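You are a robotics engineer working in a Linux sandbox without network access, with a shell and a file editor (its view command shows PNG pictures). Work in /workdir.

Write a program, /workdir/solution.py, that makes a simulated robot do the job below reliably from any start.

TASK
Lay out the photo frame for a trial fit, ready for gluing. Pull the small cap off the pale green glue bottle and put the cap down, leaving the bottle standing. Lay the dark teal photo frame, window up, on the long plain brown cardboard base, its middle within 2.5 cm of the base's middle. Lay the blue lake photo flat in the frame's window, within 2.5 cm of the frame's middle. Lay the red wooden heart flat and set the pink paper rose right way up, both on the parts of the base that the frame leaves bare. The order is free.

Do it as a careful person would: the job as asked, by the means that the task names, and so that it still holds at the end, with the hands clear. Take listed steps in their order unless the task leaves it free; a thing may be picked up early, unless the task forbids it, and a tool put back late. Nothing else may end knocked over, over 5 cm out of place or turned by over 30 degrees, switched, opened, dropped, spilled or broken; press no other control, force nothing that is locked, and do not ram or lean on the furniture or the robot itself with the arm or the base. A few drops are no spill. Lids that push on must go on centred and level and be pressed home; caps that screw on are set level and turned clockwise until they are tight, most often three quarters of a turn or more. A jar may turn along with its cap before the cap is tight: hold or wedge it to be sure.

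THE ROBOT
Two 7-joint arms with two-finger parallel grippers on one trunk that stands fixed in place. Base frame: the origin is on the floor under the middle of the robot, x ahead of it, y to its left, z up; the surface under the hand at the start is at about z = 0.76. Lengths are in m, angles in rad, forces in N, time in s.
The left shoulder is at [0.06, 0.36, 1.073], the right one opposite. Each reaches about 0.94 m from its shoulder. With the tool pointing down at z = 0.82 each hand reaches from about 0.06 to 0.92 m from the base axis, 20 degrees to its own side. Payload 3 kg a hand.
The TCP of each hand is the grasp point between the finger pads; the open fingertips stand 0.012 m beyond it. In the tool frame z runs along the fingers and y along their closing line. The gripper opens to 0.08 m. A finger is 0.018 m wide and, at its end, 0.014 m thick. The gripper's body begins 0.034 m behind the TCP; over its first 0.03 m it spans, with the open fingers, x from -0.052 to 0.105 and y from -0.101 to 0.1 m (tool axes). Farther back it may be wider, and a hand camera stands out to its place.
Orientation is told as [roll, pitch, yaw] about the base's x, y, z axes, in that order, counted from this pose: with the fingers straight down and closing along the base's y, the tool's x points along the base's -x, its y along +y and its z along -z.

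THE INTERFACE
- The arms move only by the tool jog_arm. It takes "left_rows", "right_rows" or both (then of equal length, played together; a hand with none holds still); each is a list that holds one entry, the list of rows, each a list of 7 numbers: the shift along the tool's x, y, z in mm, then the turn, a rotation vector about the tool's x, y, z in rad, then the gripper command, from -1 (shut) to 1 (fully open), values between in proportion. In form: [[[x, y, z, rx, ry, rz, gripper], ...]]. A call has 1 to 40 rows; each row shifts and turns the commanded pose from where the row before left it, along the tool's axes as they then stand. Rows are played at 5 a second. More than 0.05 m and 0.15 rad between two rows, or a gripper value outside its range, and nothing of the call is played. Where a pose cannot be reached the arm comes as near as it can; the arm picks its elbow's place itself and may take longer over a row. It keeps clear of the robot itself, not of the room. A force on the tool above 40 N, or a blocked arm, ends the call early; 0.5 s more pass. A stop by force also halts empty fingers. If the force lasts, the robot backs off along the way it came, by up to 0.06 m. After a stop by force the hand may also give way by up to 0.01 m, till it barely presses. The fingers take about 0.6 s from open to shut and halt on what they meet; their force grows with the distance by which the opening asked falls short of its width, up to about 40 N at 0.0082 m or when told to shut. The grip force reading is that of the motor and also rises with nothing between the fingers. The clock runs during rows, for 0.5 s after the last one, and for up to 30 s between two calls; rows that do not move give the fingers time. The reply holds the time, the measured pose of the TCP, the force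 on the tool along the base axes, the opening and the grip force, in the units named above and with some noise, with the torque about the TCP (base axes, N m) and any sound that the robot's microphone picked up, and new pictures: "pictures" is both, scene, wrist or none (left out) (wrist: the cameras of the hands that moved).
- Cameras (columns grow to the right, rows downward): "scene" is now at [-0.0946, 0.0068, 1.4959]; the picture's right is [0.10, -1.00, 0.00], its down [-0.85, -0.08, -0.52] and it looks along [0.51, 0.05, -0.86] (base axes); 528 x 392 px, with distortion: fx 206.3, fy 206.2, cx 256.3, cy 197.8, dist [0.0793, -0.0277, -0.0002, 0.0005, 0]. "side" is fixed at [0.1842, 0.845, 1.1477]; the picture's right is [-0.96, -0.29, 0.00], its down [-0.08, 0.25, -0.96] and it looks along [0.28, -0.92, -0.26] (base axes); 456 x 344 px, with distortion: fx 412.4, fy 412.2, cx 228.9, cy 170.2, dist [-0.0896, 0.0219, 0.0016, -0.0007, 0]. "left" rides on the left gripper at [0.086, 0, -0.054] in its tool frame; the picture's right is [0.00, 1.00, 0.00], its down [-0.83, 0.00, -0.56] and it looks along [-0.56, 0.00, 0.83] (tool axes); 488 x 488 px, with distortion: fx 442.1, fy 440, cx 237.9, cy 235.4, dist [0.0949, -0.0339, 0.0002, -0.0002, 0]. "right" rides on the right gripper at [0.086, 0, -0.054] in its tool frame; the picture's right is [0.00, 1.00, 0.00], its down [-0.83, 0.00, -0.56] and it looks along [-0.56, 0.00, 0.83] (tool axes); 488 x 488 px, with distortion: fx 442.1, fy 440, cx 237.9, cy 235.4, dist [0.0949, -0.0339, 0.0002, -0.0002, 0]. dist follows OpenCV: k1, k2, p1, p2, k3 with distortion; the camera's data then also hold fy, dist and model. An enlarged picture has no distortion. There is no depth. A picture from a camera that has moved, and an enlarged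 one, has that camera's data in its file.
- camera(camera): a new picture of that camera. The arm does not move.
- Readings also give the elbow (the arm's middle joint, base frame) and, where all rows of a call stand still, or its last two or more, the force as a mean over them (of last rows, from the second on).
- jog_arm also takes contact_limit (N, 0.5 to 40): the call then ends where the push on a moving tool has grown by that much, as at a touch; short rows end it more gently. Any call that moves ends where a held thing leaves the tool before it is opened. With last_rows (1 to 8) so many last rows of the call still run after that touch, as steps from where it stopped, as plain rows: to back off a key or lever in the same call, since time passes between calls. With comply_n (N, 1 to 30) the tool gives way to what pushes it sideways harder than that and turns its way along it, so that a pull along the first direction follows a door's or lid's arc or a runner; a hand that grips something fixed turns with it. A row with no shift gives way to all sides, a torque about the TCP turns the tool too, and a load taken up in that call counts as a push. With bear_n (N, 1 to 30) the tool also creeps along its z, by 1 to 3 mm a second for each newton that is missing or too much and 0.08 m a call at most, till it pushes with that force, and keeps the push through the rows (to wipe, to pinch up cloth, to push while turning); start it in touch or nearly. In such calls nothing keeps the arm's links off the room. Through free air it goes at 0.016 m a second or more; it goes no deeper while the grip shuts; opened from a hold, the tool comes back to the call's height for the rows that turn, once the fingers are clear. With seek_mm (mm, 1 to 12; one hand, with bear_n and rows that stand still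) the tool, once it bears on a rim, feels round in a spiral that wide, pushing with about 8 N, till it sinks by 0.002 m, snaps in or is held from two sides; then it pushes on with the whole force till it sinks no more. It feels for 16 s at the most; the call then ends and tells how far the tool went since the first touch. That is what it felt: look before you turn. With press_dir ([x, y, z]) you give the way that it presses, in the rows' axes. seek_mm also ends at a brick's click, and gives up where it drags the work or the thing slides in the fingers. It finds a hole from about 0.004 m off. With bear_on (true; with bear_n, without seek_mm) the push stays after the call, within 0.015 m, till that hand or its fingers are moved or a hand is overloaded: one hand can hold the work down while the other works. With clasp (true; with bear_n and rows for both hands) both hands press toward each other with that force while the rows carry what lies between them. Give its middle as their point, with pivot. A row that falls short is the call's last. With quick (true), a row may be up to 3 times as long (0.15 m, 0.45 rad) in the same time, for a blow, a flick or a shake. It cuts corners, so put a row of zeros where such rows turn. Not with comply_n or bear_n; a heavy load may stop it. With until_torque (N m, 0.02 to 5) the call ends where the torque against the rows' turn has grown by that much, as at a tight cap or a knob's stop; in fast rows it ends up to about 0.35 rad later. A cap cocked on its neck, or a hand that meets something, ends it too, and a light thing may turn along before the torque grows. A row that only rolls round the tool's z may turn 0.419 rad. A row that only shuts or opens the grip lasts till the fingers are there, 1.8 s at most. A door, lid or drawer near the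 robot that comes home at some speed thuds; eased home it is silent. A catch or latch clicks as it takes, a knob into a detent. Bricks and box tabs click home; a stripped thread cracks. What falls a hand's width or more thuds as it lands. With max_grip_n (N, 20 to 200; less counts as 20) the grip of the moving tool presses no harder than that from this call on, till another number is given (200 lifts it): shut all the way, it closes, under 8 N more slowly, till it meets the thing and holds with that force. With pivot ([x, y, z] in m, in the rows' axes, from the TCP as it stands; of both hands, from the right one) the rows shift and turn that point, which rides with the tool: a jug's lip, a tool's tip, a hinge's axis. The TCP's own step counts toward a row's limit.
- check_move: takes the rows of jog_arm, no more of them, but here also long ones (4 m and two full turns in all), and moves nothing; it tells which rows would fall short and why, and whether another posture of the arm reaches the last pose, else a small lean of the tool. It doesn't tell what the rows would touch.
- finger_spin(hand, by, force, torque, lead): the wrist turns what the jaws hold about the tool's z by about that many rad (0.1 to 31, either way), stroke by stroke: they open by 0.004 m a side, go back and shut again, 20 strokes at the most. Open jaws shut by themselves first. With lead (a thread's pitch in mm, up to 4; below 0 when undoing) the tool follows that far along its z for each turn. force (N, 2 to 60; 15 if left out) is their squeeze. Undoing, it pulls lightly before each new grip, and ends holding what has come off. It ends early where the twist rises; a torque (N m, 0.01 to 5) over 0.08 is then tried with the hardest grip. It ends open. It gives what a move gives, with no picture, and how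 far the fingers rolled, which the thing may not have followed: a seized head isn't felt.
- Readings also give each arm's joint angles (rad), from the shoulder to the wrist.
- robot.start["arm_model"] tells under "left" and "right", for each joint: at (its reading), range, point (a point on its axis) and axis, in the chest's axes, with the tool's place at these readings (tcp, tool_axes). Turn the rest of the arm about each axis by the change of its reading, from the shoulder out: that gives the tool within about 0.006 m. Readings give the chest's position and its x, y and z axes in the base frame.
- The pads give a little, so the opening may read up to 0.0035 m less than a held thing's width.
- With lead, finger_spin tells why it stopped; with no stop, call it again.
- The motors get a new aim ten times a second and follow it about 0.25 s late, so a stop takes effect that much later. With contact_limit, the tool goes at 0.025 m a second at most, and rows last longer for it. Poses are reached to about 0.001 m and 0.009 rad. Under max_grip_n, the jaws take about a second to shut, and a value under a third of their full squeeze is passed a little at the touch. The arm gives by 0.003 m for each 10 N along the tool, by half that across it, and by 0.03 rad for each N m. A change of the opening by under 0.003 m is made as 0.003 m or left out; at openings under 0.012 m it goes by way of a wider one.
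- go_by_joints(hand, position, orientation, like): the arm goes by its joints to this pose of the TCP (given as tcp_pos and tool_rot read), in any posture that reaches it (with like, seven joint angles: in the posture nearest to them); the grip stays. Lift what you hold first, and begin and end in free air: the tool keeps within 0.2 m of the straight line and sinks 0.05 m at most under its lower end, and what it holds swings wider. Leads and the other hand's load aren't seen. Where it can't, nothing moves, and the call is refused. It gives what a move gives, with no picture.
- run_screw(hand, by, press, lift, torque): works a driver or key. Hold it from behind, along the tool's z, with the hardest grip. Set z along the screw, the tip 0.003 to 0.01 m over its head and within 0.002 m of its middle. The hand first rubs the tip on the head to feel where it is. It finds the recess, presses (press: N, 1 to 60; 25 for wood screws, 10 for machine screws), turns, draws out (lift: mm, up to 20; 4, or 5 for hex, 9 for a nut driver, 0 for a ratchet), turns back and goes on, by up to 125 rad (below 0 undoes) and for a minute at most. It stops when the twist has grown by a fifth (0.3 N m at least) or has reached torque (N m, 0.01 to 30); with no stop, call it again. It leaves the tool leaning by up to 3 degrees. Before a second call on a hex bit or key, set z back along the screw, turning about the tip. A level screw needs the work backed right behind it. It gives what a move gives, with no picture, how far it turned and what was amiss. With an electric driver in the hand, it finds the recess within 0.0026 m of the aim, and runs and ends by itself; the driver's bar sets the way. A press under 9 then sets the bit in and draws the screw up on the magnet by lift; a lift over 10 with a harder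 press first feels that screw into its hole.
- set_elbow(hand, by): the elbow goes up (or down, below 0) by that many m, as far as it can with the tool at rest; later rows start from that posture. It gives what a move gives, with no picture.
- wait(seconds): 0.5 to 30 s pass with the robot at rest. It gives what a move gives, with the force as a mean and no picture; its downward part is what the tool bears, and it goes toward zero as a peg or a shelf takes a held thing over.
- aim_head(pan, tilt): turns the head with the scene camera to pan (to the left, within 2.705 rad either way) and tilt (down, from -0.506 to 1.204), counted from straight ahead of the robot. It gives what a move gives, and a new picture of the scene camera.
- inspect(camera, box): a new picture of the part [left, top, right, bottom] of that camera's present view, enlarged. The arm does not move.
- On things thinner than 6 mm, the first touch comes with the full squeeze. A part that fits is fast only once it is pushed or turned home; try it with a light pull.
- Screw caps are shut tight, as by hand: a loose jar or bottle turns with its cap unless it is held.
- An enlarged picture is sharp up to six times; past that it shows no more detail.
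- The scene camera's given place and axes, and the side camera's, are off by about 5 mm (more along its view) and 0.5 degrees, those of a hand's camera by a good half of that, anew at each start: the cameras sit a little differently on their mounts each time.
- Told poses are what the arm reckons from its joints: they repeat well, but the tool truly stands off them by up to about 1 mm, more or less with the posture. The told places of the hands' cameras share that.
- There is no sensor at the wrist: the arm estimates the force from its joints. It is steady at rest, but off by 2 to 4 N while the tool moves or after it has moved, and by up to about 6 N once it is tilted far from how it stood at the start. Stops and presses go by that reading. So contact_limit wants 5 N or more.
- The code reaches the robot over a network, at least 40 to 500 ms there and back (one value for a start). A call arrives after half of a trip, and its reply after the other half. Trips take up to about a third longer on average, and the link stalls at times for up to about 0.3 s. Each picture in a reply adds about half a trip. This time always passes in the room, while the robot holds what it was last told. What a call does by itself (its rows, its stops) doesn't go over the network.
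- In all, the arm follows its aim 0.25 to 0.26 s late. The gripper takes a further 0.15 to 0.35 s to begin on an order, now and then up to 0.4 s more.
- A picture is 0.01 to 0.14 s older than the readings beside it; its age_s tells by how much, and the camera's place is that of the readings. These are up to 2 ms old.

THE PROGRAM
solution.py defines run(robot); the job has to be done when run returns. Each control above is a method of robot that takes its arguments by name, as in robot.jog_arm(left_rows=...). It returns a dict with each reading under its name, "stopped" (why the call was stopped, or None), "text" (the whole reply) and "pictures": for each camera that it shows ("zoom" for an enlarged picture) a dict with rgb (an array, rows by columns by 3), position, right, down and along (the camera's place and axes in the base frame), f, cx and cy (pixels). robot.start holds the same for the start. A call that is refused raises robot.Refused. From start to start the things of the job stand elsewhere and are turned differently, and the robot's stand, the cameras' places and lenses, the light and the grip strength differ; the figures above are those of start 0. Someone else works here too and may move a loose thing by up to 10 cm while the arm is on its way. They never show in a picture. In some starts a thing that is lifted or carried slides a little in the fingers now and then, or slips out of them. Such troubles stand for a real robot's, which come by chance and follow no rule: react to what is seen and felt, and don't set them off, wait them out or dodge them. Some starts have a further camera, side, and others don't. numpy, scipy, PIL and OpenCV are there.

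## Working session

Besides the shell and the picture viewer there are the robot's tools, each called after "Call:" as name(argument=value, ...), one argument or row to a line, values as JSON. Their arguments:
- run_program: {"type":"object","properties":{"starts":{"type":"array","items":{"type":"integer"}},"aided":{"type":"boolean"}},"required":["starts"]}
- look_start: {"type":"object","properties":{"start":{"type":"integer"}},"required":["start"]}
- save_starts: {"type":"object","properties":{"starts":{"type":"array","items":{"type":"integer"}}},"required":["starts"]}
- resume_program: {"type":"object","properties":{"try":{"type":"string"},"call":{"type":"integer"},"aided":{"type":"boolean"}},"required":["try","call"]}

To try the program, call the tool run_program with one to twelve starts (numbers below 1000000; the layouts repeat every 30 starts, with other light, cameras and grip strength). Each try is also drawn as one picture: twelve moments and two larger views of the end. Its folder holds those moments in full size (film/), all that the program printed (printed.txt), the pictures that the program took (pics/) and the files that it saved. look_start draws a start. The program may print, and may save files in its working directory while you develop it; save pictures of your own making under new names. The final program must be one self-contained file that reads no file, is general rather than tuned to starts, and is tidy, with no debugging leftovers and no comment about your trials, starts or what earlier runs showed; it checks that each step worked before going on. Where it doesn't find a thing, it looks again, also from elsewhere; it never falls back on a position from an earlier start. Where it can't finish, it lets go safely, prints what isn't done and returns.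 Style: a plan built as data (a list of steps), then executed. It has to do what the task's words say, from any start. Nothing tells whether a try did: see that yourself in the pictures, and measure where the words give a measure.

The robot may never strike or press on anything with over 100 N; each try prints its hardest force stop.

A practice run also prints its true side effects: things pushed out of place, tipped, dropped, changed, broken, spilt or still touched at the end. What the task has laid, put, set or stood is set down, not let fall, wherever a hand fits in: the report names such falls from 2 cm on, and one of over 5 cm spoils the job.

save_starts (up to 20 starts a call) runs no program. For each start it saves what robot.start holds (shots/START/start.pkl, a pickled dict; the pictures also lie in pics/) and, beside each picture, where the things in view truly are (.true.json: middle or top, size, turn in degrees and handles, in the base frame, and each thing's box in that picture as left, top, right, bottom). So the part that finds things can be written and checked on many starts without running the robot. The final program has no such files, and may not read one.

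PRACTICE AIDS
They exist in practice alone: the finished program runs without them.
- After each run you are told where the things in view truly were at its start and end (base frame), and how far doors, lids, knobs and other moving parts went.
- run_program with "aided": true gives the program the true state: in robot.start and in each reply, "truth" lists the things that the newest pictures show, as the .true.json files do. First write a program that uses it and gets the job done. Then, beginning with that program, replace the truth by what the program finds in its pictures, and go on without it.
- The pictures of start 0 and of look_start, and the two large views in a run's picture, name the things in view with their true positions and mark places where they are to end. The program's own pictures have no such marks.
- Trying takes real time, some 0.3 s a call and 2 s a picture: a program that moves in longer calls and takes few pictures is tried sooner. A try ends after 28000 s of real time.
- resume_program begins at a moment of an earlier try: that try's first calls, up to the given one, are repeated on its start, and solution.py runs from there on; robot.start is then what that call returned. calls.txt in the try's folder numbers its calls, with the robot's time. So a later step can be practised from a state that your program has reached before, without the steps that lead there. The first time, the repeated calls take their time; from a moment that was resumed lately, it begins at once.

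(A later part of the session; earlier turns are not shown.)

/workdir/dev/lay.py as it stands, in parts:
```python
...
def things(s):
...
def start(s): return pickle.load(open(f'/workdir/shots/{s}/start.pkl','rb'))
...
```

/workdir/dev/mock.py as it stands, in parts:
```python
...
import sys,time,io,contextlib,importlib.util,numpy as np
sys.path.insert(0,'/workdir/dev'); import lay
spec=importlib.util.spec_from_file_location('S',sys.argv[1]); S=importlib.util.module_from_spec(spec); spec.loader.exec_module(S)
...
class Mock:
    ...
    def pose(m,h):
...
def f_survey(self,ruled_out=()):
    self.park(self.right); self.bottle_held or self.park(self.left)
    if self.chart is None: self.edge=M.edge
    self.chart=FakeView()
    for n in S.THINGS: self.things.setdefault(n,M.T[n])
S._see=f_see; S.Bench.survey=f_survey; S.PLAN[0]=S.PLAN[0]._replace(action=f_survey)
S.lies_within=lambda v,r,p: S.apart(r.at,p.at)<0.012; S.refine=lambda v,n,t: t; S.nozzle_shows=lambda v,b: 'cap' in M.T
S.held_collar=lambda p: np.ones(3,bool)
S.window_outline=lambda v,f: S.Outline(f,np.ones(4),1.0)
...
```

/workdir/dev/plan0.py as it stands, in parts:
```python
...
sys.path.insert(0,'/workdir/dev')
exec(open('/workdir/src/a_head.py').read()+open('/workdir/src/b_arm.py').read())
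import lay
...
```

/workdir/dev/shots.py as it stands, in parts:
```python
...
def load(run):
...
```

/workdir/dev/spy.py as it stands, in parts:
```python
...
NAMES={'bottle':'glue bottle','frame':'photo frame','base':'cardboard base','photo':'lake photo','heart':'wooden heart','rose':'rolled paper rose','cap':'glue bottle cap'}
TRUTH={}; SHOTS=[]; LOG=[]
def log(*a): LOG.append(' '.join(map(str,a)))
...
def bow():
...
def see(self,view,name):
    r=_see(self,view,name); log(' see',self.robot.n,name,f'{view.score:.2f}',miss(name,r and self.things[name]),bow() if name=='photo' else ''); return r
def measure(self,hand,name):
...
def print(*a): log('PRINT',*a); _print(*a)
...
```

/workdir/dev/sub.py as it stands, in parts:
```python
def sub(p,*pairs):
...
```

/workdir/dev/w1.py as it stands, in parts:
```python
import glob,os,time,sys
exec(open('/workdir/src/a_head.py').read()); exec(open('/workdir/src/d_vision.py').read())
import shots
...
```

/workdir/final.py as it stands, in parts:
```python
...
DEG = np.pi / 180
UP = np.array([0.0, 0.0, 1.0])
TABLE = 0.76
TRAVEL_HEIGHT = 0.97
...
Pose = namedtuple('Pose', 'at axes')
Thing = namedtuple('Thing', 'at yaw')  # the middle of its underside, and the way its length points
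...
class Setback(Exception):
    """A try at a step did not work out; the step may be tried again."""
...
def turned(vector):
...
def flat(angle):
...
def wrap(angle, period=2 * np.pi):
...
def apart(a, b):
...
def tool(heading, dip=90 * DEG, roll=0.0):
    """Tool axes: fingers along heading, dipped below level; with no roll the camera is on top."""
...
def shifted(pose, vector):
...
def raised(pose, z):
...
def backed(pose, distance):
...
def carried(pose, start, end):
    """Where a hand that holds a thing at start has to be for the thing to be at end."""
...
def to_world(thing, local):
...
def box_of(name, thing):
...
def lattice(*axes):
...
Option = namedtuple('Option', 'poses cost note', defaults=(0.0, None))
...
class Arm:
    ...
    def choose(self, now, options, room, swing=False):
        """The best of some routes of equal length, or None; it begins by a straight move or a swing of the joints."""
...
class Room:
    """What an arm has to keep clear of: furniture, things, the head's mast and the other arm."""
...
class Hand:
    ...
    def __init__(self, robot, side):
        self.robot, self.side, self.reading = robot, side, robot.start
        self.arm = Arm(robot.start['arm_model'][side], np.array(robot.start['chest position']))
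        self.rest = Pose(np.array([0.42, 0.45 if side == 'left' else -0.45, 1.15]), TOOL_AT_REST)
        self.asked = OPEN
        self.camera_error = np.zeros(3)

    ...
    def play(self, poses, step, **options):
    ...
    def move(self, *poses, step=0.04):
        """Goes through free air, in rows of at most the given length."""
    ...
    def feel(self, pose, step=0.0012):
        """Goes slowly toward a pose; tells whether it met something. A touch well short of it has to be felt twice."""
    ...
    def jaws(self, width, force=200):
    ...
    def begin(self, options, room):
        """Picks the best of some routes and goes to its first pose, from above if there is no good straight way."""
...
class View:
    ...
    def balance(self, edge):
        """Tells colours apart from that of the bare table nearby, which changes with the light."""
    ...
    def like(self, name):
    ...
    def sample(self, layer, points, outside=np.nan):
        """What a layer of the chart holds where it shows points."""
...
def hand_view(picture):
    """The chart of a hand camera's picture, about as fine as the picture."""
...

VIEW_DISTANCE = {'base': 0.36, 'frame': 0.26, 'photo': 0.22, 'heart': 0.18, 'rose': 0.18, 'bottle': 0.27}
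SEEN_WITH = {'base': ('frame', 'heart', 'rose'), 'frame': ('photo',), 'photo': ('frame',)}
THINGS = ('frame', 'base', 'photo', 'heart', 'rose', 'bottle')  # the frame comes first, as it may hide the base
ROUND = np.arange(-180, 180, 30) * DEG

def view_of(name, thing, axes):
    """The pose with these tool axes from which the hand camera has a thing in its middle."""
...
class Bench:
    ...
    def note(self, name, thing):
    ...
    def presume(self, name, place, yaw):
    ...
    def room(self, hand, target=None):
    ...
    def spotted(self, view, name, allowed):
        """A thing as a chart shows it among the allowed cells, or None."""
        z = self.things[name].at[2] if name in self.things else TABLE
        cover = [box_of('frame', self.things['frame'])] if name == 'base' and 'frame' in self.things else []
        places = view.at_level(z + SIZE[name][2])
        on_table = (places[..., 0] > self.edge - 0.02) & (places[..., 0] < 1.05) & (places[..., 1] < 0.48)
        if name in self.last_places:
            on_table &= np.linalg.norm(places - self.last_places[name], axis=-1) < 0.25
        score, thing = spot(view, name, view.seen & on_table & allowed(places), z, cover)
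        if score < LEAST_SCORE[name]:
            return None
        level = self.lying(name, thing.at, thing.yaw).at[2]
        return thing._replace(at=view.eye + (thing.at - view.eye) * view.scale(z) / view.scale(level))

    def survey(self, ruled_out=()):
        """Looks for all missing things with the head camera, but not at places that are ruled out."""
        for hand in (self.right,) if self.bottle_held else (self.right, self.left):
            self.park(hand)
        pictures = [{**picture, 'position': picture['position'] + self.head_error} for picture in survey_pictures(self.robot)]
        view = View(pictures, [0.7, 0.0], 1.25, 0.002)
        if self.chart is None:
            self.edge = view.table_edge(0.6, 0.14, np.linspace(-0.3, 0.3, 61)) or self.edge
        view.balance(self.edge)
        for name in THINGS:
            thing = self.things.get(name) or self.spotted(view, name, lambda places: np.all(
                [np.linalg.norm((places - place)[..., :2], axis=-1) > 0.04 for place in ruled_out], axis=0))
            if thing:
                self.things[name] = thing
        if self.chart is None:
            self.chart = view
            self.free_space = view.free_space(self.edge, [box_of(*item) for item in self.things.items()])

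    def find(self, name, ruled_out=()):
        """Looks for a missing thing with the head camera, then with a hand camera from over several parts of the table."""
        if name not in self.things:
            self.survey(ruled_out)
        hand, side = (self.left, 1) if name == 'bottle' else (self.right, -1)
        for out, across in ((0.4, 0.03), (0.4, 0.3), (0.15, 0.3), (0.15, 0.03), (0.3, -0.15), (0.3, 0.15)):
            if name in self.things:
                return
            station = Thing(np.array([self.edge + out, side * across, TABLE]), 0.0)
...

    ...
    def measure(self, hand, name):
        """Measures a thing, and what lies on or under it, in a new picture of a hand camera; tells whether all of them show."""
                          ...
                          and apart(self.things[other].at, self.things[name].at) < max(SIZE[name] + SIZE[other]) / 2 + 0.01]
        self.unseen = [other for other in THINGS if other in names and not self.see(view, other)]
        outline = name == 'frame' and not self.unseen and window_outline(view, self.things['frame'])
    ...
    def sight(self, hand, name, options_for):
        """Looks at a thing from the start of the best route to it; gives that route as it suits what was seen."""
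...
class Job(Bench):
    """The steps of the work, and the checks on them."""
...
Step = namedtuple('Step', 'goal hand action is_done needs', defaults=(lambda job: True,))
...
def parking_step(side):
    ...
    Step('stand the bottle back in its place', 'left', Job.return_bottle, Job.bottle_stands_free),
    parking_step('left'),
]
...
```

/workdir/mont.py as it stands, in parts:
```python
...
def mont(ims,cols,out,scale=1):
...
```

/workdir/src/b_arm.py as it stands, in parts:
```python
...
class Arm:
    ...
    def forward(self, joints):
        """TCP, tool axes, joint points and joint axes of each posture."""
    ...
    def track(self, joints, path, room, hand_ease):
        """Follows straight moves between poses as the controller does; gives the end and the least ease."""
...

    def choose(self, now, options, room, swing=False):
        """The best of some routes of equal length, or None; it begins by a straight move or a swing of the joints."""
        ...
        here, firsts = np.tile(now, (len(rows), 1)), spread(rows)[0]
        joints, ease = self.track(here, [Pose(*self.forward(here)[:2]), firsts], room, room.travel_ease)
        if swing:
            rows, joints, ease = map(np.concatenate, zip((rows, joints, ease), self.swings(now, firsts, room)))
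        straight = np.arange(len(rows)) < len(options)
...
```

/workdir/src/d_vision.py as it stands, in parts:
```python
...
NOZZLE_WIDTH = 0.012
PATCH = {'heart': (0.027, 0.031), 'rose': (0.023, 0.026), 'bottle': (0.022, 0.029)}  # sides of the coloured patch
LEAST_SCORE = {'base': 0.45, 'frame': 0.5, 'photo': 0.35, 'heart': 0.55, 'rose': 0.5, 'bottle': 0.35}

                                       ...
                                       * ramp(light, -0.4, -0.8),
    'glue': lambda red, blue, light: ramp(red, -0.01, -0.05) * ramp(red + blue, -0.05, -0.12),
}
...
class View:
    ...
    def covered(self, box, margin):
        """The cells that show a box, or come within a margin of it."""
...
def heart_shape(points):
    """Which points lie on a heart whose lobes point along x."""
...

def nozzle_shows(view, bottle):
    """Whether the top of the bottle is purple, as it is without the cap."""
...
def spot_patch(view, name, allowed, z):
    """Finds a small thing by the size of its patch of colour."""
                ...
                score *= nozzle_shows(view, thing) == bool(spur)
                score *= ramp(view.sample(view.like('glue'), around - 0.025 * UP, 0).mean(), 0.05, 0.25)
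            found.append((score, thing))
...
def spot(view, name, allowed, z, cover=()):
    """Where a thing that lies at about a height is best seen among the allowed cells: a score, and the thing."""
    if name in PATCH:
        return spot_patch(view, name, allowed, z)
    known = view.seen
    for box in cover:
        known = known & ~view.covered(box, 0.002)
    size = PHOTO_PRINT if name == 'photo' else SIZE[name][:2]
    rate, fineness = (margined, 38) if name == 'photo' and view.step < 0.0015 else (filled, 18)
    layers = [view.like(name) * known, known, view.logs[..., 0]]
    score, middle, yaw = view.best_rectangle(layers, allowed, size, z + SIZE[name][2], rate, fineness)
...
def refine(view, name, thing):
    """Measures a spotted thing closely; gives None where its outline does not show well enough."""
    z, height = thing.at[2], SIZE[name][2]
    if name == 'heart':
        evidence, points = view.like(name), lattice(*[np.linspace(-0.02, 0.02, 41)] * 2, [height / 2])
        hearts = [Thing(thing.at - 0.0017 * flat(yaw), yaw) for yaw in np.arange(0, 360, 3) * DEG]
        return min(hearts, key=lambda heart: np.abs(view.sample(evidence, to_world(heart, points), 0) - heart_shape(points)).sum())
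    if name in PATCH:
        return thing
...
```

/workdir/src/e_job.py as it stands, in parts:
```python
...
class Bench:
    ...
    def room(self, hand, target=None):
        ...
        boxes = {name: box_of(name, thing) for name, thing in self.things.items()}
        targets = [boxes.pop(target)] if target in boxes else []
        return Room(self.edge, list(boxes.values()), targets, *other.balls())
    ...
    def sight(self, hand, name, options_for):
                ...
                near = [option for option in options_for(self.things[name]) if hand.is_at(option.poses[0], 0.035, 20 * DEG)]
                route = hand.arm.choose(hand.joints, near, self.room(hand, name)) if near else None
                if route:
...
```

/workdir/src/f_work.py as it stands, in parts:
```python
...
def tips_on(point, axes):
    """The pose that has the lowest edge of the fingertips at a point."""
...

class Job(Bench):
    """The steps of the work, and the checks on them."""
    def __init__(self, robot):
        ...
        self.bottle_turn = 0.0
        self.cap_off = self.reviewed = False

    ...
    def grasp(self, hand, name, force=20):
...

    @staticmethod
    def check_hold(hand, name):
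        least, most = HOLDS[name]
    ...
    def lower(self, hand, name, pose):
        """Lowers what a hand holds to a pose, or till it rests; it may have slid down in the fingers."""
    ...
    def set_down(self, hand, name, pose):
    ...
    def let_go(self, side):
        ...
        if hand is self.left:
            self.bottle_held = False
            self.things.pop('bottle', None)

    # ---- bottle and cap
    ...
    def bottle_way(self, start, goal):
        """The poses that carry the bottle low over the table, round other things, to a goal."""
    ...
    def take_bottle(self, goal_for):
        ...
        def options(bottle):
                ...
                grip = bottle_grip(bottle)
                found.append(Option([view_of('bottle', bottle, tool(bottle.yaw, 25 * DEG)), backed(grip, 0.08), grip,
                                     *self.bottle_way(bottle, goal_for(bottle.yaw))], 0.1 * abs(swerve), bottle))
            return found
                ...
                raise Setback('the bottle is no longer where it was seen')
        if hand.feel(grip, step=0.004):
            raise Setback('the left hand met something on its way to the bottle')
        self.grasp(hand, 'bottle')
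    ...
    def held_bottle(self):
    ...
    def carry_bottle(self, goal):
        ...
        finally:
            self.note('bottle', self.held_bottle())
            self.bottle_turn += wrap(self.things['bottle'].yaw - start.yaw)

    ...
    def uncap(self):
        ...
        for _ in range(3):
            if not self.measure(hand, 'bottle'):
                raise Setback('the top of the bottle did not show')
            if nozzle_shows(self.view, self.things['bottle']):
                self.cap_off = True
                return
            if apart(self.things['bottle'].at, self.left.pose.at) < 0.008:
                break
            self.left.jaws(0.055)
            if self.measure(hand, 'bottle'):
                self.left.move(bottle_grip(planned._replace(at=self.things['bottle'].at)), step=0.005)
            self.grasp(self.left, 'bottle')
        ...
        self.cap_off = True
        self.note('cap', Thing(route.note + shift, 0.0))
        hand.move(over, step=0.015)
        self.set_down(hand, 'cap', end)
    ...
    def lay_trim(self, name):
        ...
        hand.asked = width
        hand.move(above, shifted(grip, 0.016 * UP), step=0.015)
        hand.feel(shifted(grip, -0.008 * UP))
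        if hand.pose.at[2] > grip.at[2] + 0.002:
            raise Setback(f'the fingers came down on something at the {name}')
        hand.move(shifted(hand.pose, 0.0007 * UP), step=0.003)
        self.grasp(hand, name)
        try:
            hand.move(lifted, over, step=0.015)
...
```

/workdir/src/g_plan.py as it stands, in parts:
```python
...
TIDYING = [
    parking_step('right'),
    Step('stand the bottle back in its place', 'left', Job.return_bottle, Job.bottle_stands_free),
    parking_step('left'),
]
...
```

View /tmp/m.png

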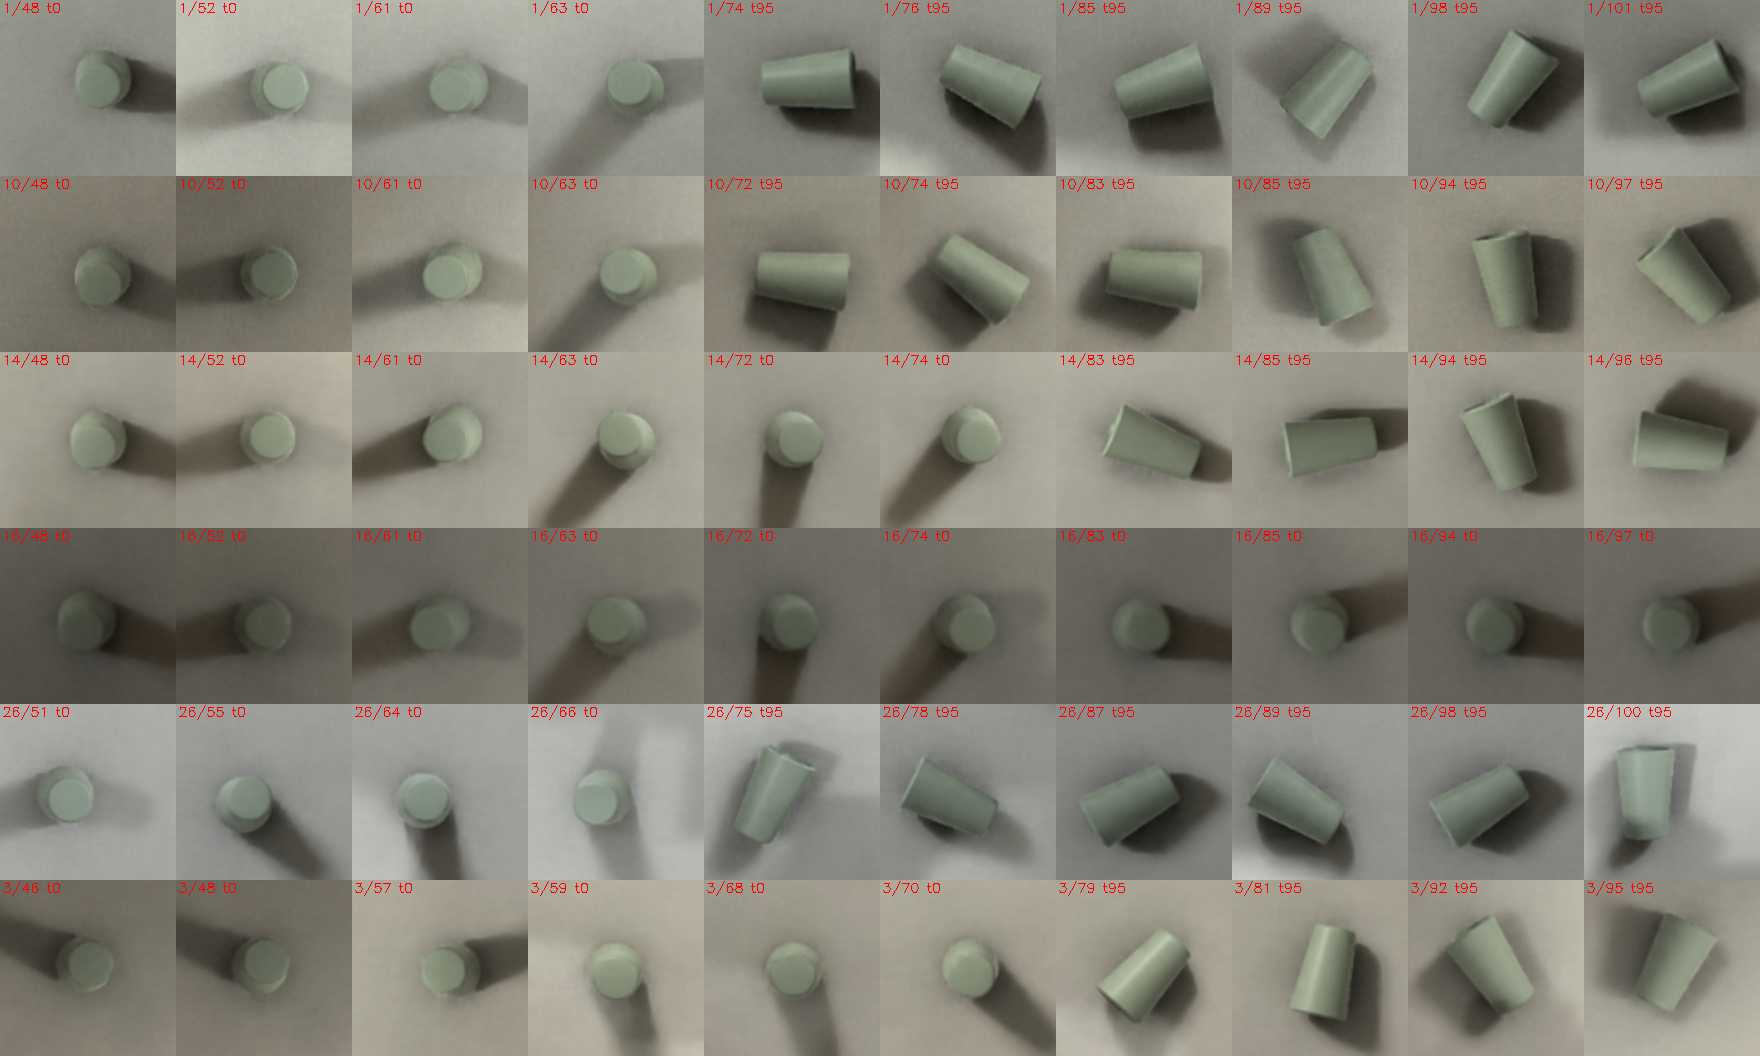

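```bash
cd /workdir/dev; cat > /tmp/t.py <<'E'
import sys,glob,ast; sys.path.insert(0,'/workdir/dev')
from shots import *
import final as S
ims=[]
for r in sorted(glob.glob('/workdir/runs/023_*')):
    T={int(l.split()[1]):ast.literal_eval(l[l.index('{'):]) for l in open(r+'/log.txt') if l.startswith('CAP')}
    out=[]
    for s in load(r.split('/')[-1]):
        if s['tag']!='cap': continue
        t=T[s['call']]; p=dict(s['pic']); p['position']=p['position']+s['error']; v=S.hand_view(p).balance(s['edge'])
        P=np.array(t['centre'])+S.lattice(*[np.linspace(-.022,.022,176)]*2,[0]).reshape(176,176,3)
        g=v.sample(-(v.tint[...,0]+v.tint[...,1]),P,0); e=v.sample(v.like('glue'),P,0)
        out.append('%.2f/%.2f'%(np.median(v.sample(v.tint[...,0],P,0)[78:98,78:98]),np.median(v.sample(v.tint[...,1],P,0)[78:98,78:98])))
        ims.append(np.dstack([np.clip(g*800,0,255),np.clip(g*800,0,255),e*255]).astype(np.uint8))
    print(r,out)
mont(ims,10,'/tmp/m.png',1)
E
python3 /tmp/t.py
cat > /tmp/k.py <<'E'
import sys; sys.path[:0]=['/workdir/dev','/workdir']
import lay, final as S, numpy as np, types
from final import *
S.VIEW_DISTANCE['cap']=0.18
st=lay.start(10); robot=types.SimpleNamespace(start=st)
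for side in('right','left'):
  for at in([.45,.27],[.56,.28],[.42,.2]):
    job=Job(robot); job.edge=0.37; hand=getattr(job,side); other=job.left if side=='right' else job.right
    for h in(hand,other):
        r=h.arm.choose(h.joints,[Option([h.rest])],Room(.37,[],[],np.zeros((1,3)),np.zeros(1)))
        h.reading={**st,h.side+'_joint angles':r.joints,h.side+'_tcp_pos':h.rest.at}
    c=np.array([*at,TABLE]); out=[]
    for yaw in ROUND:
        opts=[]
        for spin in np.array([-120,-60,0,60,120])*DEG:
            g=Pose(c+0.007*flat(yaw)+0.0155*UP,tool(yaw,116*DEG)); e=Pose(c+0.0225*UP,tool(yaw+spin,42*DEG)); v=view_of('cap',Thing(c,0),tool(yaw,56*DEG))
            opts.append(Option([raised(v,TRAVEL_HEIGHT),v,shifted(g,.025*UP),g,shifted(g,.02*UP),shifted(e,.015*UP),e]))
        r=hand.arm.choose(hand.joints,opts,job.room(hand),swing=True); out.append('--' if r is None else '%.1f'%r.merit)
    print(side,at,*out)
E
python3 /tmp/k.py
```

```text
/workdir/runs/023_start1 ['-0.08/-0.08', '-0.08/-0.06', '-0.08/-0.06', '-0.08/-0.06', '-0.08/-0.07', '-0.08/-0.07', '-0.08/-0.06', '-0.08/-0.06', '-0.08/-0.07', '-0.08/-0.07']
/workdir/runs/023_start10 ['-0.09/-0.06', '-0.09/-0.06', '-0.09/-0.06', '-0.09/-0.06', '-0.08/-0.06', '-0.08/-0.06', '-0.08/-0.08', '-0.08/-0.06', '-0.08/-0.08', '-0.08/-0.07']
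/workdir/runs/023_start14 ['-0.08/-0.08', '-0.08/-0.07', '-0.09/-0.08', '-0.08/-0.08', '-0.08/-0.08', '-0.08/-0.08', '-0.07/-0.09', '-0.07/-0.10', '-0.07/-0.09', '-0.06/-0.10']
/workdir/runs/023_start16 ['-0.08/-0.07', '-0.09/-0.07', '-0.08/-0.08', '-0.08/-0.09', '-0.08/-0.07', '-0.08/-0.09', '-0.08/-0.08', '-0.09/-0.08', '-0.08/-0.08', '-0.08/-0.08']
/workdir/runs/023_start26 ['-0.08/-0.06', '-0.08/-0.07', '-0.08/-0.07', '-0.08/-0.06', '-0.07/-0.06', '-0.08/-0.08', '-0.08/-0.08', '-0.08/-0.08', '-0.08/-0.08', '-0.08/-0.06']
/workdir/runs/023_start3 ['-0.09/-0.06', '-0.09/-0.06', '-0.09/-0.08', '-0.08/-0.08', '-0.08/-0.08', '-0.08/-0.07', '-0.07/-0.05', '-0.08/-0.06', '-0.08/-0.07', '-0.08/-0.07']
right [0.45, 0.27] -- -- -- -- -- 0.7 0.3 -- -- -- 0.3 0.7
right [0.56, 0.28] -- -- -- -- -- -- -- -- -- -- -- --
right [0.42, 0.2] 0.7 -- -- -- 0.5 0.7 1.0 0.7 0.9 0.7 0.7 0.7
left [0.45, 0.27] -- 0.7 0.7 -- 0.5 -- -- 0.6 0.7 0.7 0.7 0.7
left [0.56, 0.28] 0.6 0.7 0.7 0.7 0.7 0.7 0.7 0.7 0.7 0.7 0.6 0.6
left [0.42, 0.2] 0.1 0.7 0.7 -- 0.3 -- -- 0.7 0.7 0.7 0.5 --
```

View /tmp/m.png

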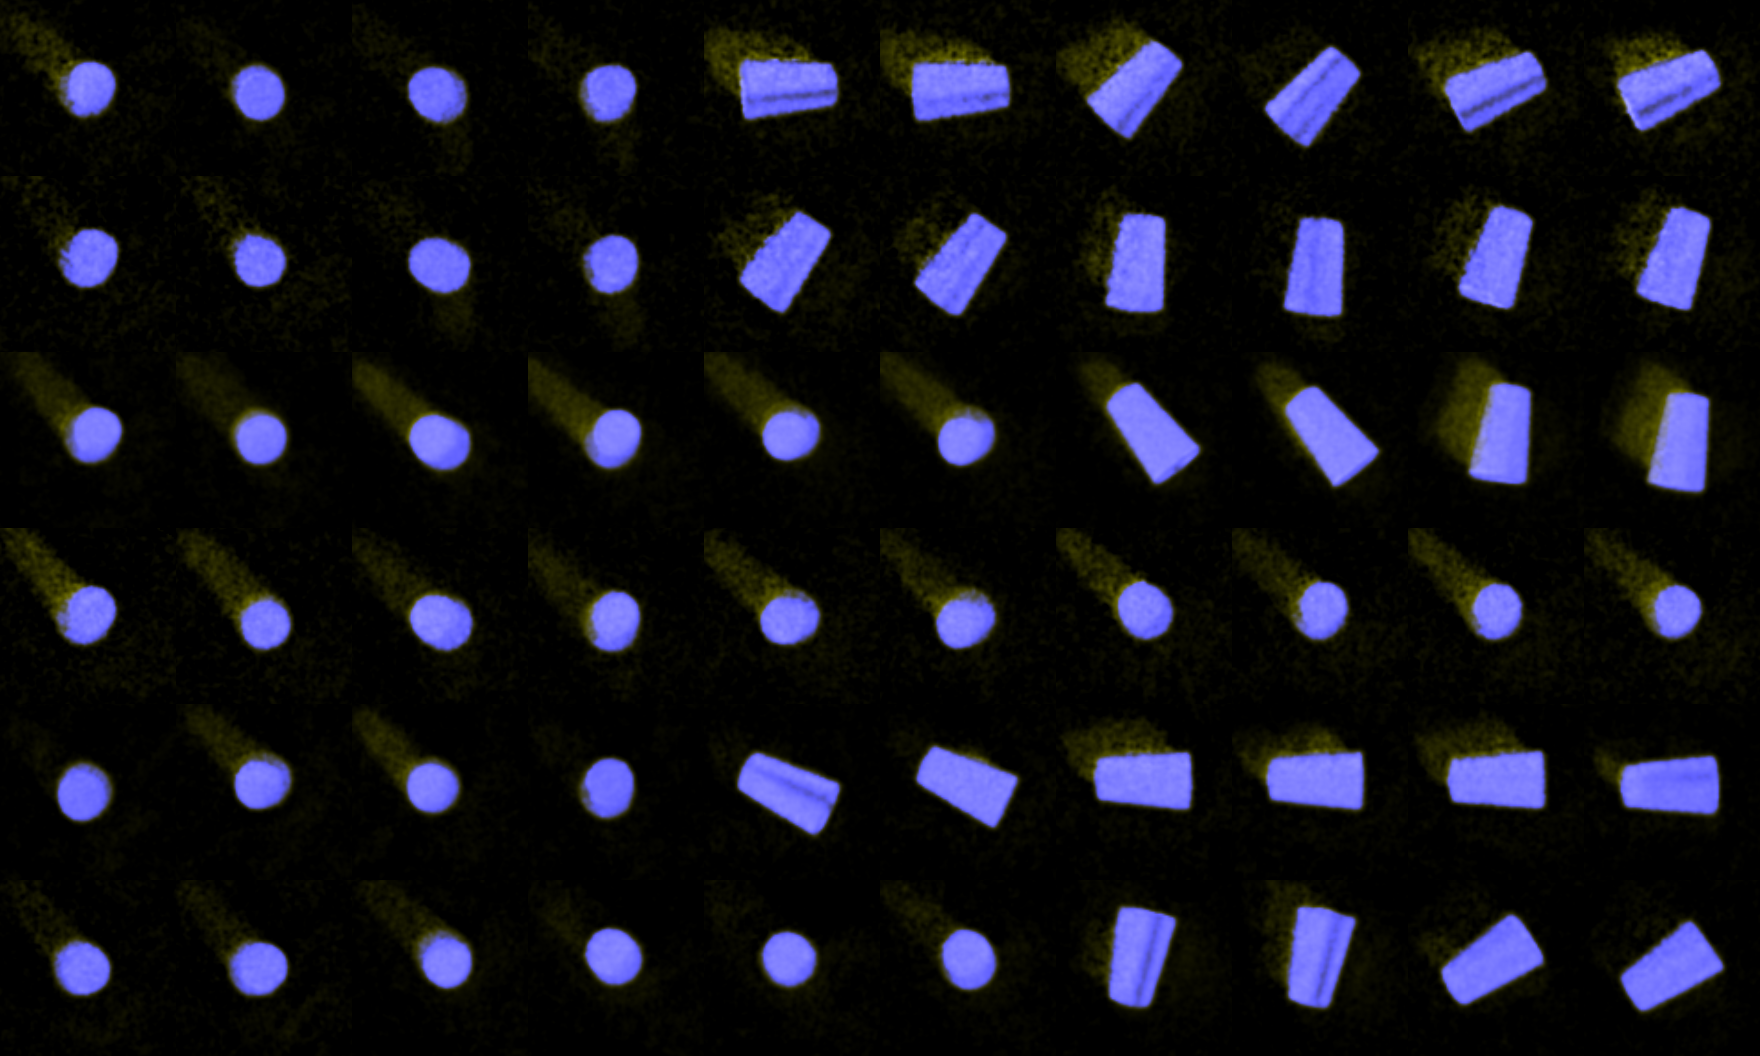

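```bash
cd /workdir; cat > /tmp/ed.py <<'E'
import sys; sys.path.insert(0,'/workdir/dev')
from sub import *
V='/workdir/src/d_vision.py'; J='/workdir/src/e_job.py'; W='/workdir/src/f_work.py'; P='/workdir/src/g_plan.py'
sub(V,("PATCH = {'heart': (0.027, 0.031), 'rose': (0.023, 0.026), 'bottle': (0.022, 0.029)}  # sides of the coloured patch\n",
"# Small things are known by the sides of their patch of colour.\nPATCH = {'heart': (0.027, 0.031), 'rose': (0.023, 0.026), 'bottle': (0.022, 0.029), 'cap': (0.0145, 0.019)}\n"),
("'bottle': 0.35}","'bottle': 0.35, 'cap': 0.55}"),
("    'glue': lambda","    'cap': lambda"),
("""view.sample(view.like('glue'), around - 0.025 * UP, 0).mean(), 0.05, 0.25)""","""view.sample(view.like('cap'), around - 0.025 * UP, 0).mean(), 0.05, 0.25)  # its pale green body"""),
('''def nozzle_shows''','''def fallen_cap_shape(points):
    """Which points lie on a fallen cap whose narrow, closed end points along x."""
    x, y = points[..., 0], np.abs(points[..., 1])
    return (np.abs(x) < 0.0115) & (y < 0.0065 - 0.087 * x)


SHAPES = {'heart': (heart_shape, 0.0017), 'cap': (fallen_cap_shape, -0.0006)}  # with the x of the centre of the area
MILLIMETRE_GRID = lattice(*[np.linspace(-0.02, 0.02, 41)] * 2, [0])


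def stands_upright(view, cap):
    """Seen from straight above, a standing cap covers some 180 square millimetres and a fallen one 300."""
    return view.sample(view.like('cap'), cap.at + MILLIMETRE_GRID + 0.01 * UP, 0).sum() < 240


def nozzle_shows'''),
('''    if name in PATCH:
        return spot_patch(view, name, allowed, z)
    known = view.seen
    for box in cover:
        known = known & ~view.covered(box, 0.002)
''','''    known = view.seen
    for box in cover:
        known = known & ~view.covered(box, 0.002)
    if name in PATCH:
        return spot_patch(view, name, allowed & known, z)
'''),
('''    if name == 'heart':
        evidence, points = view.like(name), lattice(*[np.linspace(-0.02, 0.02, 41)] * 2, [height / 2])
        hearts = [Thing(thing.at - 0.0017 * flat(yaw), yaw) for yaw in np.arange(0, 360, 3) * DEG]
        return min(hearts, key=lambda heart: np.abs(view.sample(evidence, to_world(heart, points), 0) - heart_shape(points)).sum())
''','''    if name in SHAPES:
        evidence, points, (shape, centre) = view.like(name), MILLIMETRE_GRID + height / 2 * UP, SHAPES[name]
        guesses = [Thing(thing.at - centre * flat(yaw), yaw) for yaw in np.arange(0, 360, 3) * DEG]
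        return min(guesses, key=lambda guess: np.abs(view.sample(evidence, to_world(guess, points), 0) - shape(points)).sum())
'''))
sub(J,("'bottle': 0.27}","'bottle': 0.27, 'cap': 0.18}"),
("THINGS = ('frame', 'base', 'photo', 'heart', 'rose', 'bottle')  # the frame comes first, as it may hide the base\n",
 "HIDDEN_BY = {'base': 'frame', 'cap': 'bottle'}\nSURVEYED = ('frame', 'base', 'photo', 'heart', 'rose', 'bottle')  # the frame comes first, as it may hide the base\n"),
("        cover = [box_of('frame', self.things['frame'])] if name == 'base' and 'frame' in self.things else []\n",
 "        cover = [box_of(other, thing) for other, thing in self.things.items() if other == HIDDEN_BY.get(name)]\n"),
("        for name in THINGS:","        for name in SURVEYED:"),
("for other in THINGS if other in names","for other in (*SURVEYED, 'cap') if other in names"),
("(self.left, 1) if name == 'bottle' else","(self.left, 1) if name in ('bottle', 'cap') else"))
sub(W,('''            self.bottle_held = False
            self.things.pop('bottle', None)
''','''            self.bottle_held = False
'''),
("        self.cap_off = self.reviewed = False","        self.cap_off = self.cap_stands = self.reviewed = False"),
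('''                found.append(Option([view_of('bottle', bottle, tool(bottle.yaw, 25 * DEG)), backed(grip, 0.08), grip,
''','''                found.append(Option([bottle_view(bottle), backed(grip, 0.08), grip,
'''),
('''class Job(Bench):''','''def bottle_view(bottle):
    return view_of('bottle', bottle, tool(bottle.yaw, 25 * DEG))


class Job(Bench):'''),
('''        if hand.feel(grip, step=0.004):
            raise Setback('the left hand met''','''        self.presumed.add('bottle')
        if hand.feel(grip, step=0.004):
            raise Setback('the left hand met'''),
("            self.note('bottle', self.held_bottle())\n","            self.presume('bottle', *self.held_bottle())\n"),
("        self.note('cap', Thing(route.note + shift, 0.0))\n","        self.presume('cap', route.note + shift, 0.0)\n"),
('''        if not self.measure(hand, 'bottle'):
            raise Setback('the bottle does not show where it was stood')
        self.cap_off = nozzle_shows(self.view, self.things['bottle'])

    def bottle_stands_free(self):
        if self.bottle_held or 'bottle' not in self.things:
            return False
        return self.bottle_home is None or (apart(self.things['bottle'].at, self.bottle_home) < 0.03
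                                            and abs(self.bottle_turn) < 20 * DEG)
''','''        self.sight(hand, 'bottle', lambda bottle: [Option([bottle_view(bottle._replace(yaw=heading))]) for heading in ROUND])
        self.cap_off = nozzle_shows(self.view, self.things['bottle'])

    def bottle_stands_free(self):
        if self.bottle_held or not self.known('bottle'):
            return False
        return self.bottle_home is None or (apart(self.things['bottle'].at, self.bottle_home) < 0.03
                                            and abs(self.bottle_turn) < 20 * DEG)

    def stand_cap(self):
        """Looks at the cap and, if it has fallen over, tilts it upright; one that lies awkwardly is first turned."""
        hand = self.left
        self.sight(hand, 'cap', lambda cap: [Option([view_of('cap', cap, tool(heading, 56 * DEG))]) for heading in ROUND])
        cap = self.things['cap']
        self.cap_stands = stands_upright(self.view, cap)
        if self.cap_stands:
            return
        grip = tips_on(to_world(cap, [0, 0, 0.001]), tool(cap.yaw, 116 * DEG))
        moves = [(grip, Pose(cap.at + 0.02 * UP, tool(heading, 42 * DEG)), 0) for heading in ROUND]
        for facing, yaw in product((0, np.pi), (-135 * DEG, 60 * DEG)):
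            grip = tips_on(cap.at + 0.001 * UP, tool(cap.yaw + facing))
            moves.append((grip, carried(grip, cap, cap._replace(yaw=yaw)), 1))
        options = [Option([shifted(grip, 0.03 * UP), grip, shifted(grip, 0.02 * UP), shifted(end, 0.015 * UP), end], cost)
                   for grip, end, cost in moves]
        hand.asked = 0.035
        _, grip, lifted, over, end = hand.begin(options, self.room(hand, 'cap')).poses
        self.close_on(hand, 'cap', grip)
        hand.move(lifted, over, step=0.012)
        self.set_down(hand, 'cap', end)
'''),
('''        hand.move(above, shifted(grip, 0.016 * UP), step=0.015)
        hand.feel(shifted(grip, -0.008 * UP))
        if hand.pose.at[2] > grip.at[2] + 0.002:
            raise Setback(f'the fingers came down on something at the {name}')
        hand.move(shifted(hand.pose, 0.0007 * UP), step=0.003)
        self.grasp(hand, name)
''','''        hand.move(above, step=0.015)
        self.close_on(hand, name, grip)
'''),
('''    @staticmethod
    def check_hold''','''    def close_on(self, hand, name, grip):
        """Takes a small thing with the fingertips just off what it lies on."""
        hand.move(shifted(grip, 0.016 * UP), step=0.015)
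        hand.feel(shifted(grip, -0.008 * UP))
        if hand.pose.at[2] > grip.at[2] + 0.002:
            raise Setback(f'the fingers came down on something at the {name}')
        hand.move(shifted(hand.pose, 0.0007 * UP), step=0.003)
        self.grasp(hand, name)

    @staticmethod
    def check_hold'''))
sub(P,('''    parking_step('left'),''','''    Step('see that the cap stands', 'left', Job.stand_cap, lambda job: job.cap_stands,
         lambda job: job.cap_off and not job.bottle_held),
    parking_step('left'),'''))
sub('/workdir/dev/mock.py',("S.held_collar=","S.stands_upright=lambda v,c: True; S.held_collar="),("S.THINGS","S.SURVEYED"))
sub('/workdir/dev/spy.py',("bow() if name=='photo' else ''","bow() if name=='photo' else f\"tilt {TRUTH.get(NAMES['cap'],{}).get('tilt')}\" if name=='cap' else ''"))
E
python3 /tmp/ed.py; sh dev/mka.sh; cat > /tmp/t.py <<'E'
import sys,glob,ast; sys.path.insert(0,'/workdir/dev')
from shots import *
import final as S
for r in sorted(glob.glob('/workdir/runs/023_*')):
    T={int(l.split()[1]):ast.literal_eval(l[l.index('{'):]) for l in open(r+'/log.txt') if l.startswith('CAP')}
    out=[]
    for s in load(r.split('/')[-1]):
        if s['tag']!='cap': continue
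        t=T[s['call']]; p=dict(s['pic']); p['position']=p['position']+s['error']; v=S.hand_view(p).balance(s['edge'])
        sc,c=S.spot(v,'cap',v.seen,0.76,[S.box_of('bottle',S.Thing(*s['known']['bottle']))]); c=S.refine(v,'cap',c)
        a=v.sample(v.like('cap'), c.at + S.MILLIMETRE_GRID + 0.01 * S.UP, 0).sum()
        out.append(f"{sc:.2f} a{a:.0f} e{1000*S.apart(c.at,t['centre']):.0f}"+(f" y{c.yaw/S.DEG:.0f}" if t['tilt'] else '')+' |')
    print(r[-7:],*out)
import final as S
print(S.tips_on(np.zeros(3),S.tool(0,116*S.DEG)).at)
E
python3 /tmp/t.py; sh dev/mk2.sh 0 30
```

```text
_start1 0.60 a137 e1 | 0.59 a135 e2 | 0.66 a148 e2 | 0.64 a144 e2 | 0.79 a279 e2 y93 | 0.78 a290 e1 y93 | 0.79 a279 e2 y138 | 0.79 a286 e2 y138 | 0.78 a271 e0 y114 | 0.77 a284 e1 y114 |
start10 0.71 a156 e1 | 0.58 a131 e2 | 0.73 a162 e1 | 0.67 a147 e1 | 0.79 a296 e2 y144 | 0.76 a294 e1 y144 | 0.77 a297 e1 y174 | 0.77 a293 e1 y174 | 0.77 a296 e2 y162 | 0.76 a295 e2 y162 |
start14 0.64 a139 e3 | 0.57 a128 e1 | 0.71 a160 e1 | 0.66 a146 e1 | 0.63 a140 e1 | 0.65 a141 e1 | 0.75 a291 e3 y219 | 0.75 a290 e2 y219 | 0.74 a281 e2 y171 | 0.75 a276 e3 y171 |
start16 0.70 a150 e1 | 0.54 a123 e3 | 0.75 a165 e1 | 0.66 a146 e2 | 0.64 a144 e2 | 0.68 a146 e2 | 0.67 a150 e2 | 0.64 a140 e2 | 0.61 a135 e1 | 0.56 a124 e2 |
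start26 0.65 a140 e2 | 0.60 a137 e2 | 0.59 a128 e3 | 0.67 a146 e2 | 0.77 a288 e1 y243 | 0.78 a279 e3 y243 | 0.75 a289 e3 y267 | 0.78 a286 e3 y270 | 0.78 a287 e3 y270 | 0.77 a289 e2 y270 |
_start3 0.64 a142 e2 | 0.67 a148 e1 | 0.61 a135 e3 | 0.70 a153 e3 | 0.65 a143 e3 | 0.72 a158 e2 | 0.79 a291 e3 y348 | 0.78 a295 e3 y348 | 0.77 a301 e2 y303 | 0.78 a296 e1 y303 |
[0.0020248  0.         0.01473087]
0 sim 536s calls 398 pics 119 swings 8 lim 0.19 cpu 31s ['Trying to see that the cap stands: there was no good view of the cap.', 'Trying to see that the cap stands: there was no good view of the cap.', 'Trying to see that the cap stands: there was no good vie
30 runs: sim 305.533 calls 212.9 swings 4.8 at limit 3
```

```bash
cd /workdir; cat > /tmp/ed.py <<'E'
import sys; sys.path.insert(0,'/workdir/dev')
from sub import *
V='/workdir/src/d_vision.py'; J='/workdir/src/e_job.py'; W='/workdir/src/f_work.py'; P='/workdir/src/g_plan.py'
sub(V,("'cap': (0.0145, 0.019)","'cap': (0.014, 0.017)"),("'cap': 0.55}","'cap': 0.5}"),("some 180 square millimetres and a fallen one 300","some 150 square millimetres and a fallen one 290"),(".sum() < 240",".sum() < 220"))
sub(W,("to_world(cap, [0, 0, 0.001])","to_world(cap, [0.006, 0, 0.001])"),("Pose(cap.at + 0.02 * UP","Pose(cap.at + 0.019 * UP"))
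E
python3 /tmp/ed.py; sh dev/mka.sh; cd dev; python3 mock.py ../solution.py "[0]" v | grep -A22 "STEP see that" | head -40 | cut -c1-160
```

```text
STEP see that the cap stands 0
  jog_arm left 245.1 [0.503, 0.3856, 0.97] [-0.1   0.16 -0.34  2.31  1.    1.52  0.58] 
  jog_arm left 247.3 [0.4307, 0.3004, 0.8586] [ 0.15  0.01 -0.14  2.72  1.04  0.71  0.66] 
 see 0 cap 1.00 [0.4307 0.2601 0.76  ] 0.0 err [0. 0. 0.] 0.0 tilt None
  jog_arm left 248.7 [0.4307, 0.3004, 0.97] [ 0.1  -0.32 -0.15  2.73  0.72  0.9   1.02] 
  jog_arm left 250.3 [0.4307, 0.3004, 0.8586] [ 0.18  0.01 -0.17  2.72  1.04  0.71  0.66] 
 see 0 cap 1.00 [0.4307 0.2601 0.76  ] 0.0 err [0. 0. 0.] 0.0 tilt None
  jog_arm left 251.7 [0.4307, 0.3004, 0.97] [ 0.13 -0.33 -0.18  2.73  0.71  0.9   1.03] 
  jog_arm left 253.3 [0.4307, 0.3005, 0.8587] [ 0.21  0.01 -0.21  2.72  1.04  0.71  0.66] 
 see 0 cap 1.00 [0.4307 0.2601 0.76  ] 0.0 err [0. 0. 0.] 0.0 tilt None
  jog_arm left 254.7 [0.4307, 0.3005, 0.97] [ 0.16 -0.33 -0.21  2.74  0.7   0.89  1.03] 
  jog_arm left 256.3 [0.4307, 0.3004, 0.8586] [ 0.25  0.01 -0.24  2.72  1.04  0.71  0.66] 
 see 0 cap 1.00 [0.4307 0.2601 0.76  ] 0.0 err [0. 0. 0.] 0.0 tilt None
  jog_arm left 257.7 [0.4307, 0.3004, 0.97] [ 0.19 -0.33 -0.24  2.74  0.69  0.88  1.04] 
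  jog_arm left 259.3 [0.4307, 0.3004, 0.8587] [ 0.28  0.01 -0.28  2.72  1.04  0.71  0.66] 
 see 0 cap 1.00 [0.4307 0.2601 0.76  ] 0.0 err [0. 0. 0.] 0.0 tilt None
  jog_arm left 260.7 [0.4307, 0.3004, 0.97] [ 0.23 -0.33 -0.28  2.74  0.68  0.88  1.05] 
  jog_arm left 262.3 [0.4307, 0.3005, 0.8586] [ 0.33  0.02 -0.32  2.71  1.04  0.71  0.66] 
 see 0 cap 1.00 [0.4307 0.2601 0.76  ] 0.0 err [0. 0. 0.] 0.0 tilt None
  jog_arm left 263.7 [0.4307, 0.3005, 0.97] [ 0.27 -0.34 -0.32  2.74  0.66  0.87  1.06] 
  jog_arm left 265.3 [0.4307, 0.3004, 0.8586] [ 0.38  0.02 -0.37  2.71  1.04  0.71  0.66] 
 see 0 cap 1.00 [0.4307 0.2601 0.76  ] 0.0 err [0. 0. 0.] 0.0 tilt None
Trying to see that the cap stands: there was no good view of the cap.
--
STEP see that the cap stands 0
  jog_arm left 399.1 [0.4307, 0.3004, 0.8586] [ 1.56  1.28 -1.56  2.67  1.71  1.84  0.48] 
 see 0 cap 1.00 [0.4307 0.2601 0.76  ] 0.0 err [0. 0. 0.] 0.0 tilt None
  jog_arm left 400.5 [0.4307, 0.3004, 0.97] [ 1.63  1.27 -1.9   2.64  1.46  1.96  0.58] 
  jog_arm left 402.1 [0.4307, 0.3005, 0.8587] [ 1.56  1.27 -1.56  2.67  1.71  1.83  0.48] 
 see 0 cap 1.00 [0.4307 0.2601 0.76  ] 0.0 err [0. 0. 0.] 0.0 tilt None
  jog_arm left 403.5 [0.4307, 0.3005, 0.97] [ 1.63  1.26 -1.9   2.64  1.45  1.96  0.58] 
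  jog_arm left 405.1 [0.4307, 0.3004, 0.8586] [ 1.56  1.26 -1.56  2.67  1.7   1.82  0.48] 
 see 0 cap 1.00 [0.4307 0.2601 0.76  ] 0.0 err [0. 0. 0.] 0.0 tilt None
  jog_arm left 406.5 [0.4307, 0.3004, 0.97] [ 1.64  1.25 -1.9   2.64  1.45  1.95  0.58] 
  jog_arm left 408.1 [0.4307, 0.3005, 0.8587] [ 1.56  1.25 -1.56  2.67  1.7   1.81  0.48] 
 see 0 cap 1.00 [0.4307 0.2601 0.76  ] 0.0 err [0. 0. 0.] 0.0 tilt None
  jog_arm left 409.5 [0.4307, 0.3005, 0.97] [ 1.64  1.24 -1.9   2.64  1.45  1.94  0.58] 
  jog_arm left 411.1 [0.4307, 0.3004, 0.8586] [ 1.56  1.23 -1.56  2.67  1.69  1.8   0.48] 
 see 0 cap 1.00 [0.4307 0.2601 0.76  ] 0.0 err [0. 0. 0.] 0.0 tilt None
  jog_arm left 412.5 [0.4307, 0.3004, 0.97] [ 1.64  1.23 -1.9   2.64  1.44  1.93  0.59] 
```

```bash
cd /workdir; cat > /tmp/ed.py <<'E'
import sys; sys.path.insert(0,'/workdir/dev')
from sub import *
A='/workdir/src/b_arm.py'; J='/workdir/src/e_job.py'; W='/workdir/src/f_work.py'; P='/workdir/src/g_plan.py'
sub(A,("room, swing=False):","room, swing=False, at_work=False):"),
("        joints, ease = self.track(here, [Pose(*self.forward(here)[:2]), firsts], room, room.travel_ease)\n",
 "        joints, ease = self.track(here, [Pose(*self.forward(here)[:2]), firsts], room,\n                                  room.work_ease if at_work else room.travel_ease)\n"))
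sub(J,("near, self.room(hand, name)) if near","near, self.room(hand, name), at_work=True) if near"),
("        targets = [boxes.pop(target)]","""        if 'bottle' in boxes and not self.bottle_held and target != 'bottle':  # it is easily knocked over
            boxes['bottle'] = boxes['bottle']._replace(length=0.055, width=0.055, top=boxes['bottle'].top + 0.005)
        targets = [boxes.pop(target)]"""))
E
python3 /tmp/ed.py; sh dev/mka.sh;  sh dev/mk2.sh 0 60
cat > dev/exp_cap2.py <<'E'

# ======== development only: knocks the standing cap over, then has it stood up
def topple(job):
    hand=job.left; rng=np.random.default_rng(job.robot.n); cap=job.things['cap']; way=rng.uniform(0,7); opts=[]
    for h in ROUND:
        g=tips_on(cap.at+0.009*UP,tool(h)); e=Pose(np.array([0.46+rng.uniform(-.02,.06),0.27,TABLE+0.04]),tool(h,(90+rng.choice([-35,28]))*DEG)); 
        opts.append(Option([shifted(g,0.04*UP),g,shifted(g,0.04*UP),e],rng.uniform(0,.5)))
    hand.asked=0.04; r=hand.begin(opts,job.room(hand,'cap')); hand.feel(r.poses[1],step=0.004); hand.jaws(0,20)
    e=r.poses[3]; hand.play(r.poses[2:],0.015); hand.jaws(0.05); hand.play([raised(hand.pose,0.9)],0.03); job.presume('cap',e.at,0); job.cap_stands=False
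def carry_fast(job,goal):
    start=job.held_bottle(); *way,end=job.bottle_way(start,goal); job.left.move(*way,step=0.012); job.lower(job.left,'bottle',end); job.presume('bottle',*job.held_bottle()); job.bottle_turn+=wrap(job.things['bottle'].yaw-start.yaw)
Job.carry_bottle=carry_fast
PLAN=PLAN[:4]+TIDYING[:3]+4*[Step('topple','left',topple,lambda job: not job.cap_stands),TIDYING[2]]
E
sh dev/mka.sh dev/exp_cap2.py
```

```text
35 sim 497s calls 355 pics 130 swings 7 lim 0.30 cpu 21s ['Trying to lay the photo in the window: no clear way for the right arm.', 'Trying to lay the photo in the window: no clear way for the right arm.', 'Trying to lay the photo in the window: no clear way f
50 sim 319s calls 280 pics 101 swings 5 lim 0.19 cpu 11s ['Trying to lay the photo in the window: no clear way for the right arm.', 'Trying to lay the photo in the window: no clear way for the right arm.', 'Trying to lay the photo in the window: no clear way f
60 runs: sim 300.9 calls 208.517 swings 4.65 at limit 5
```

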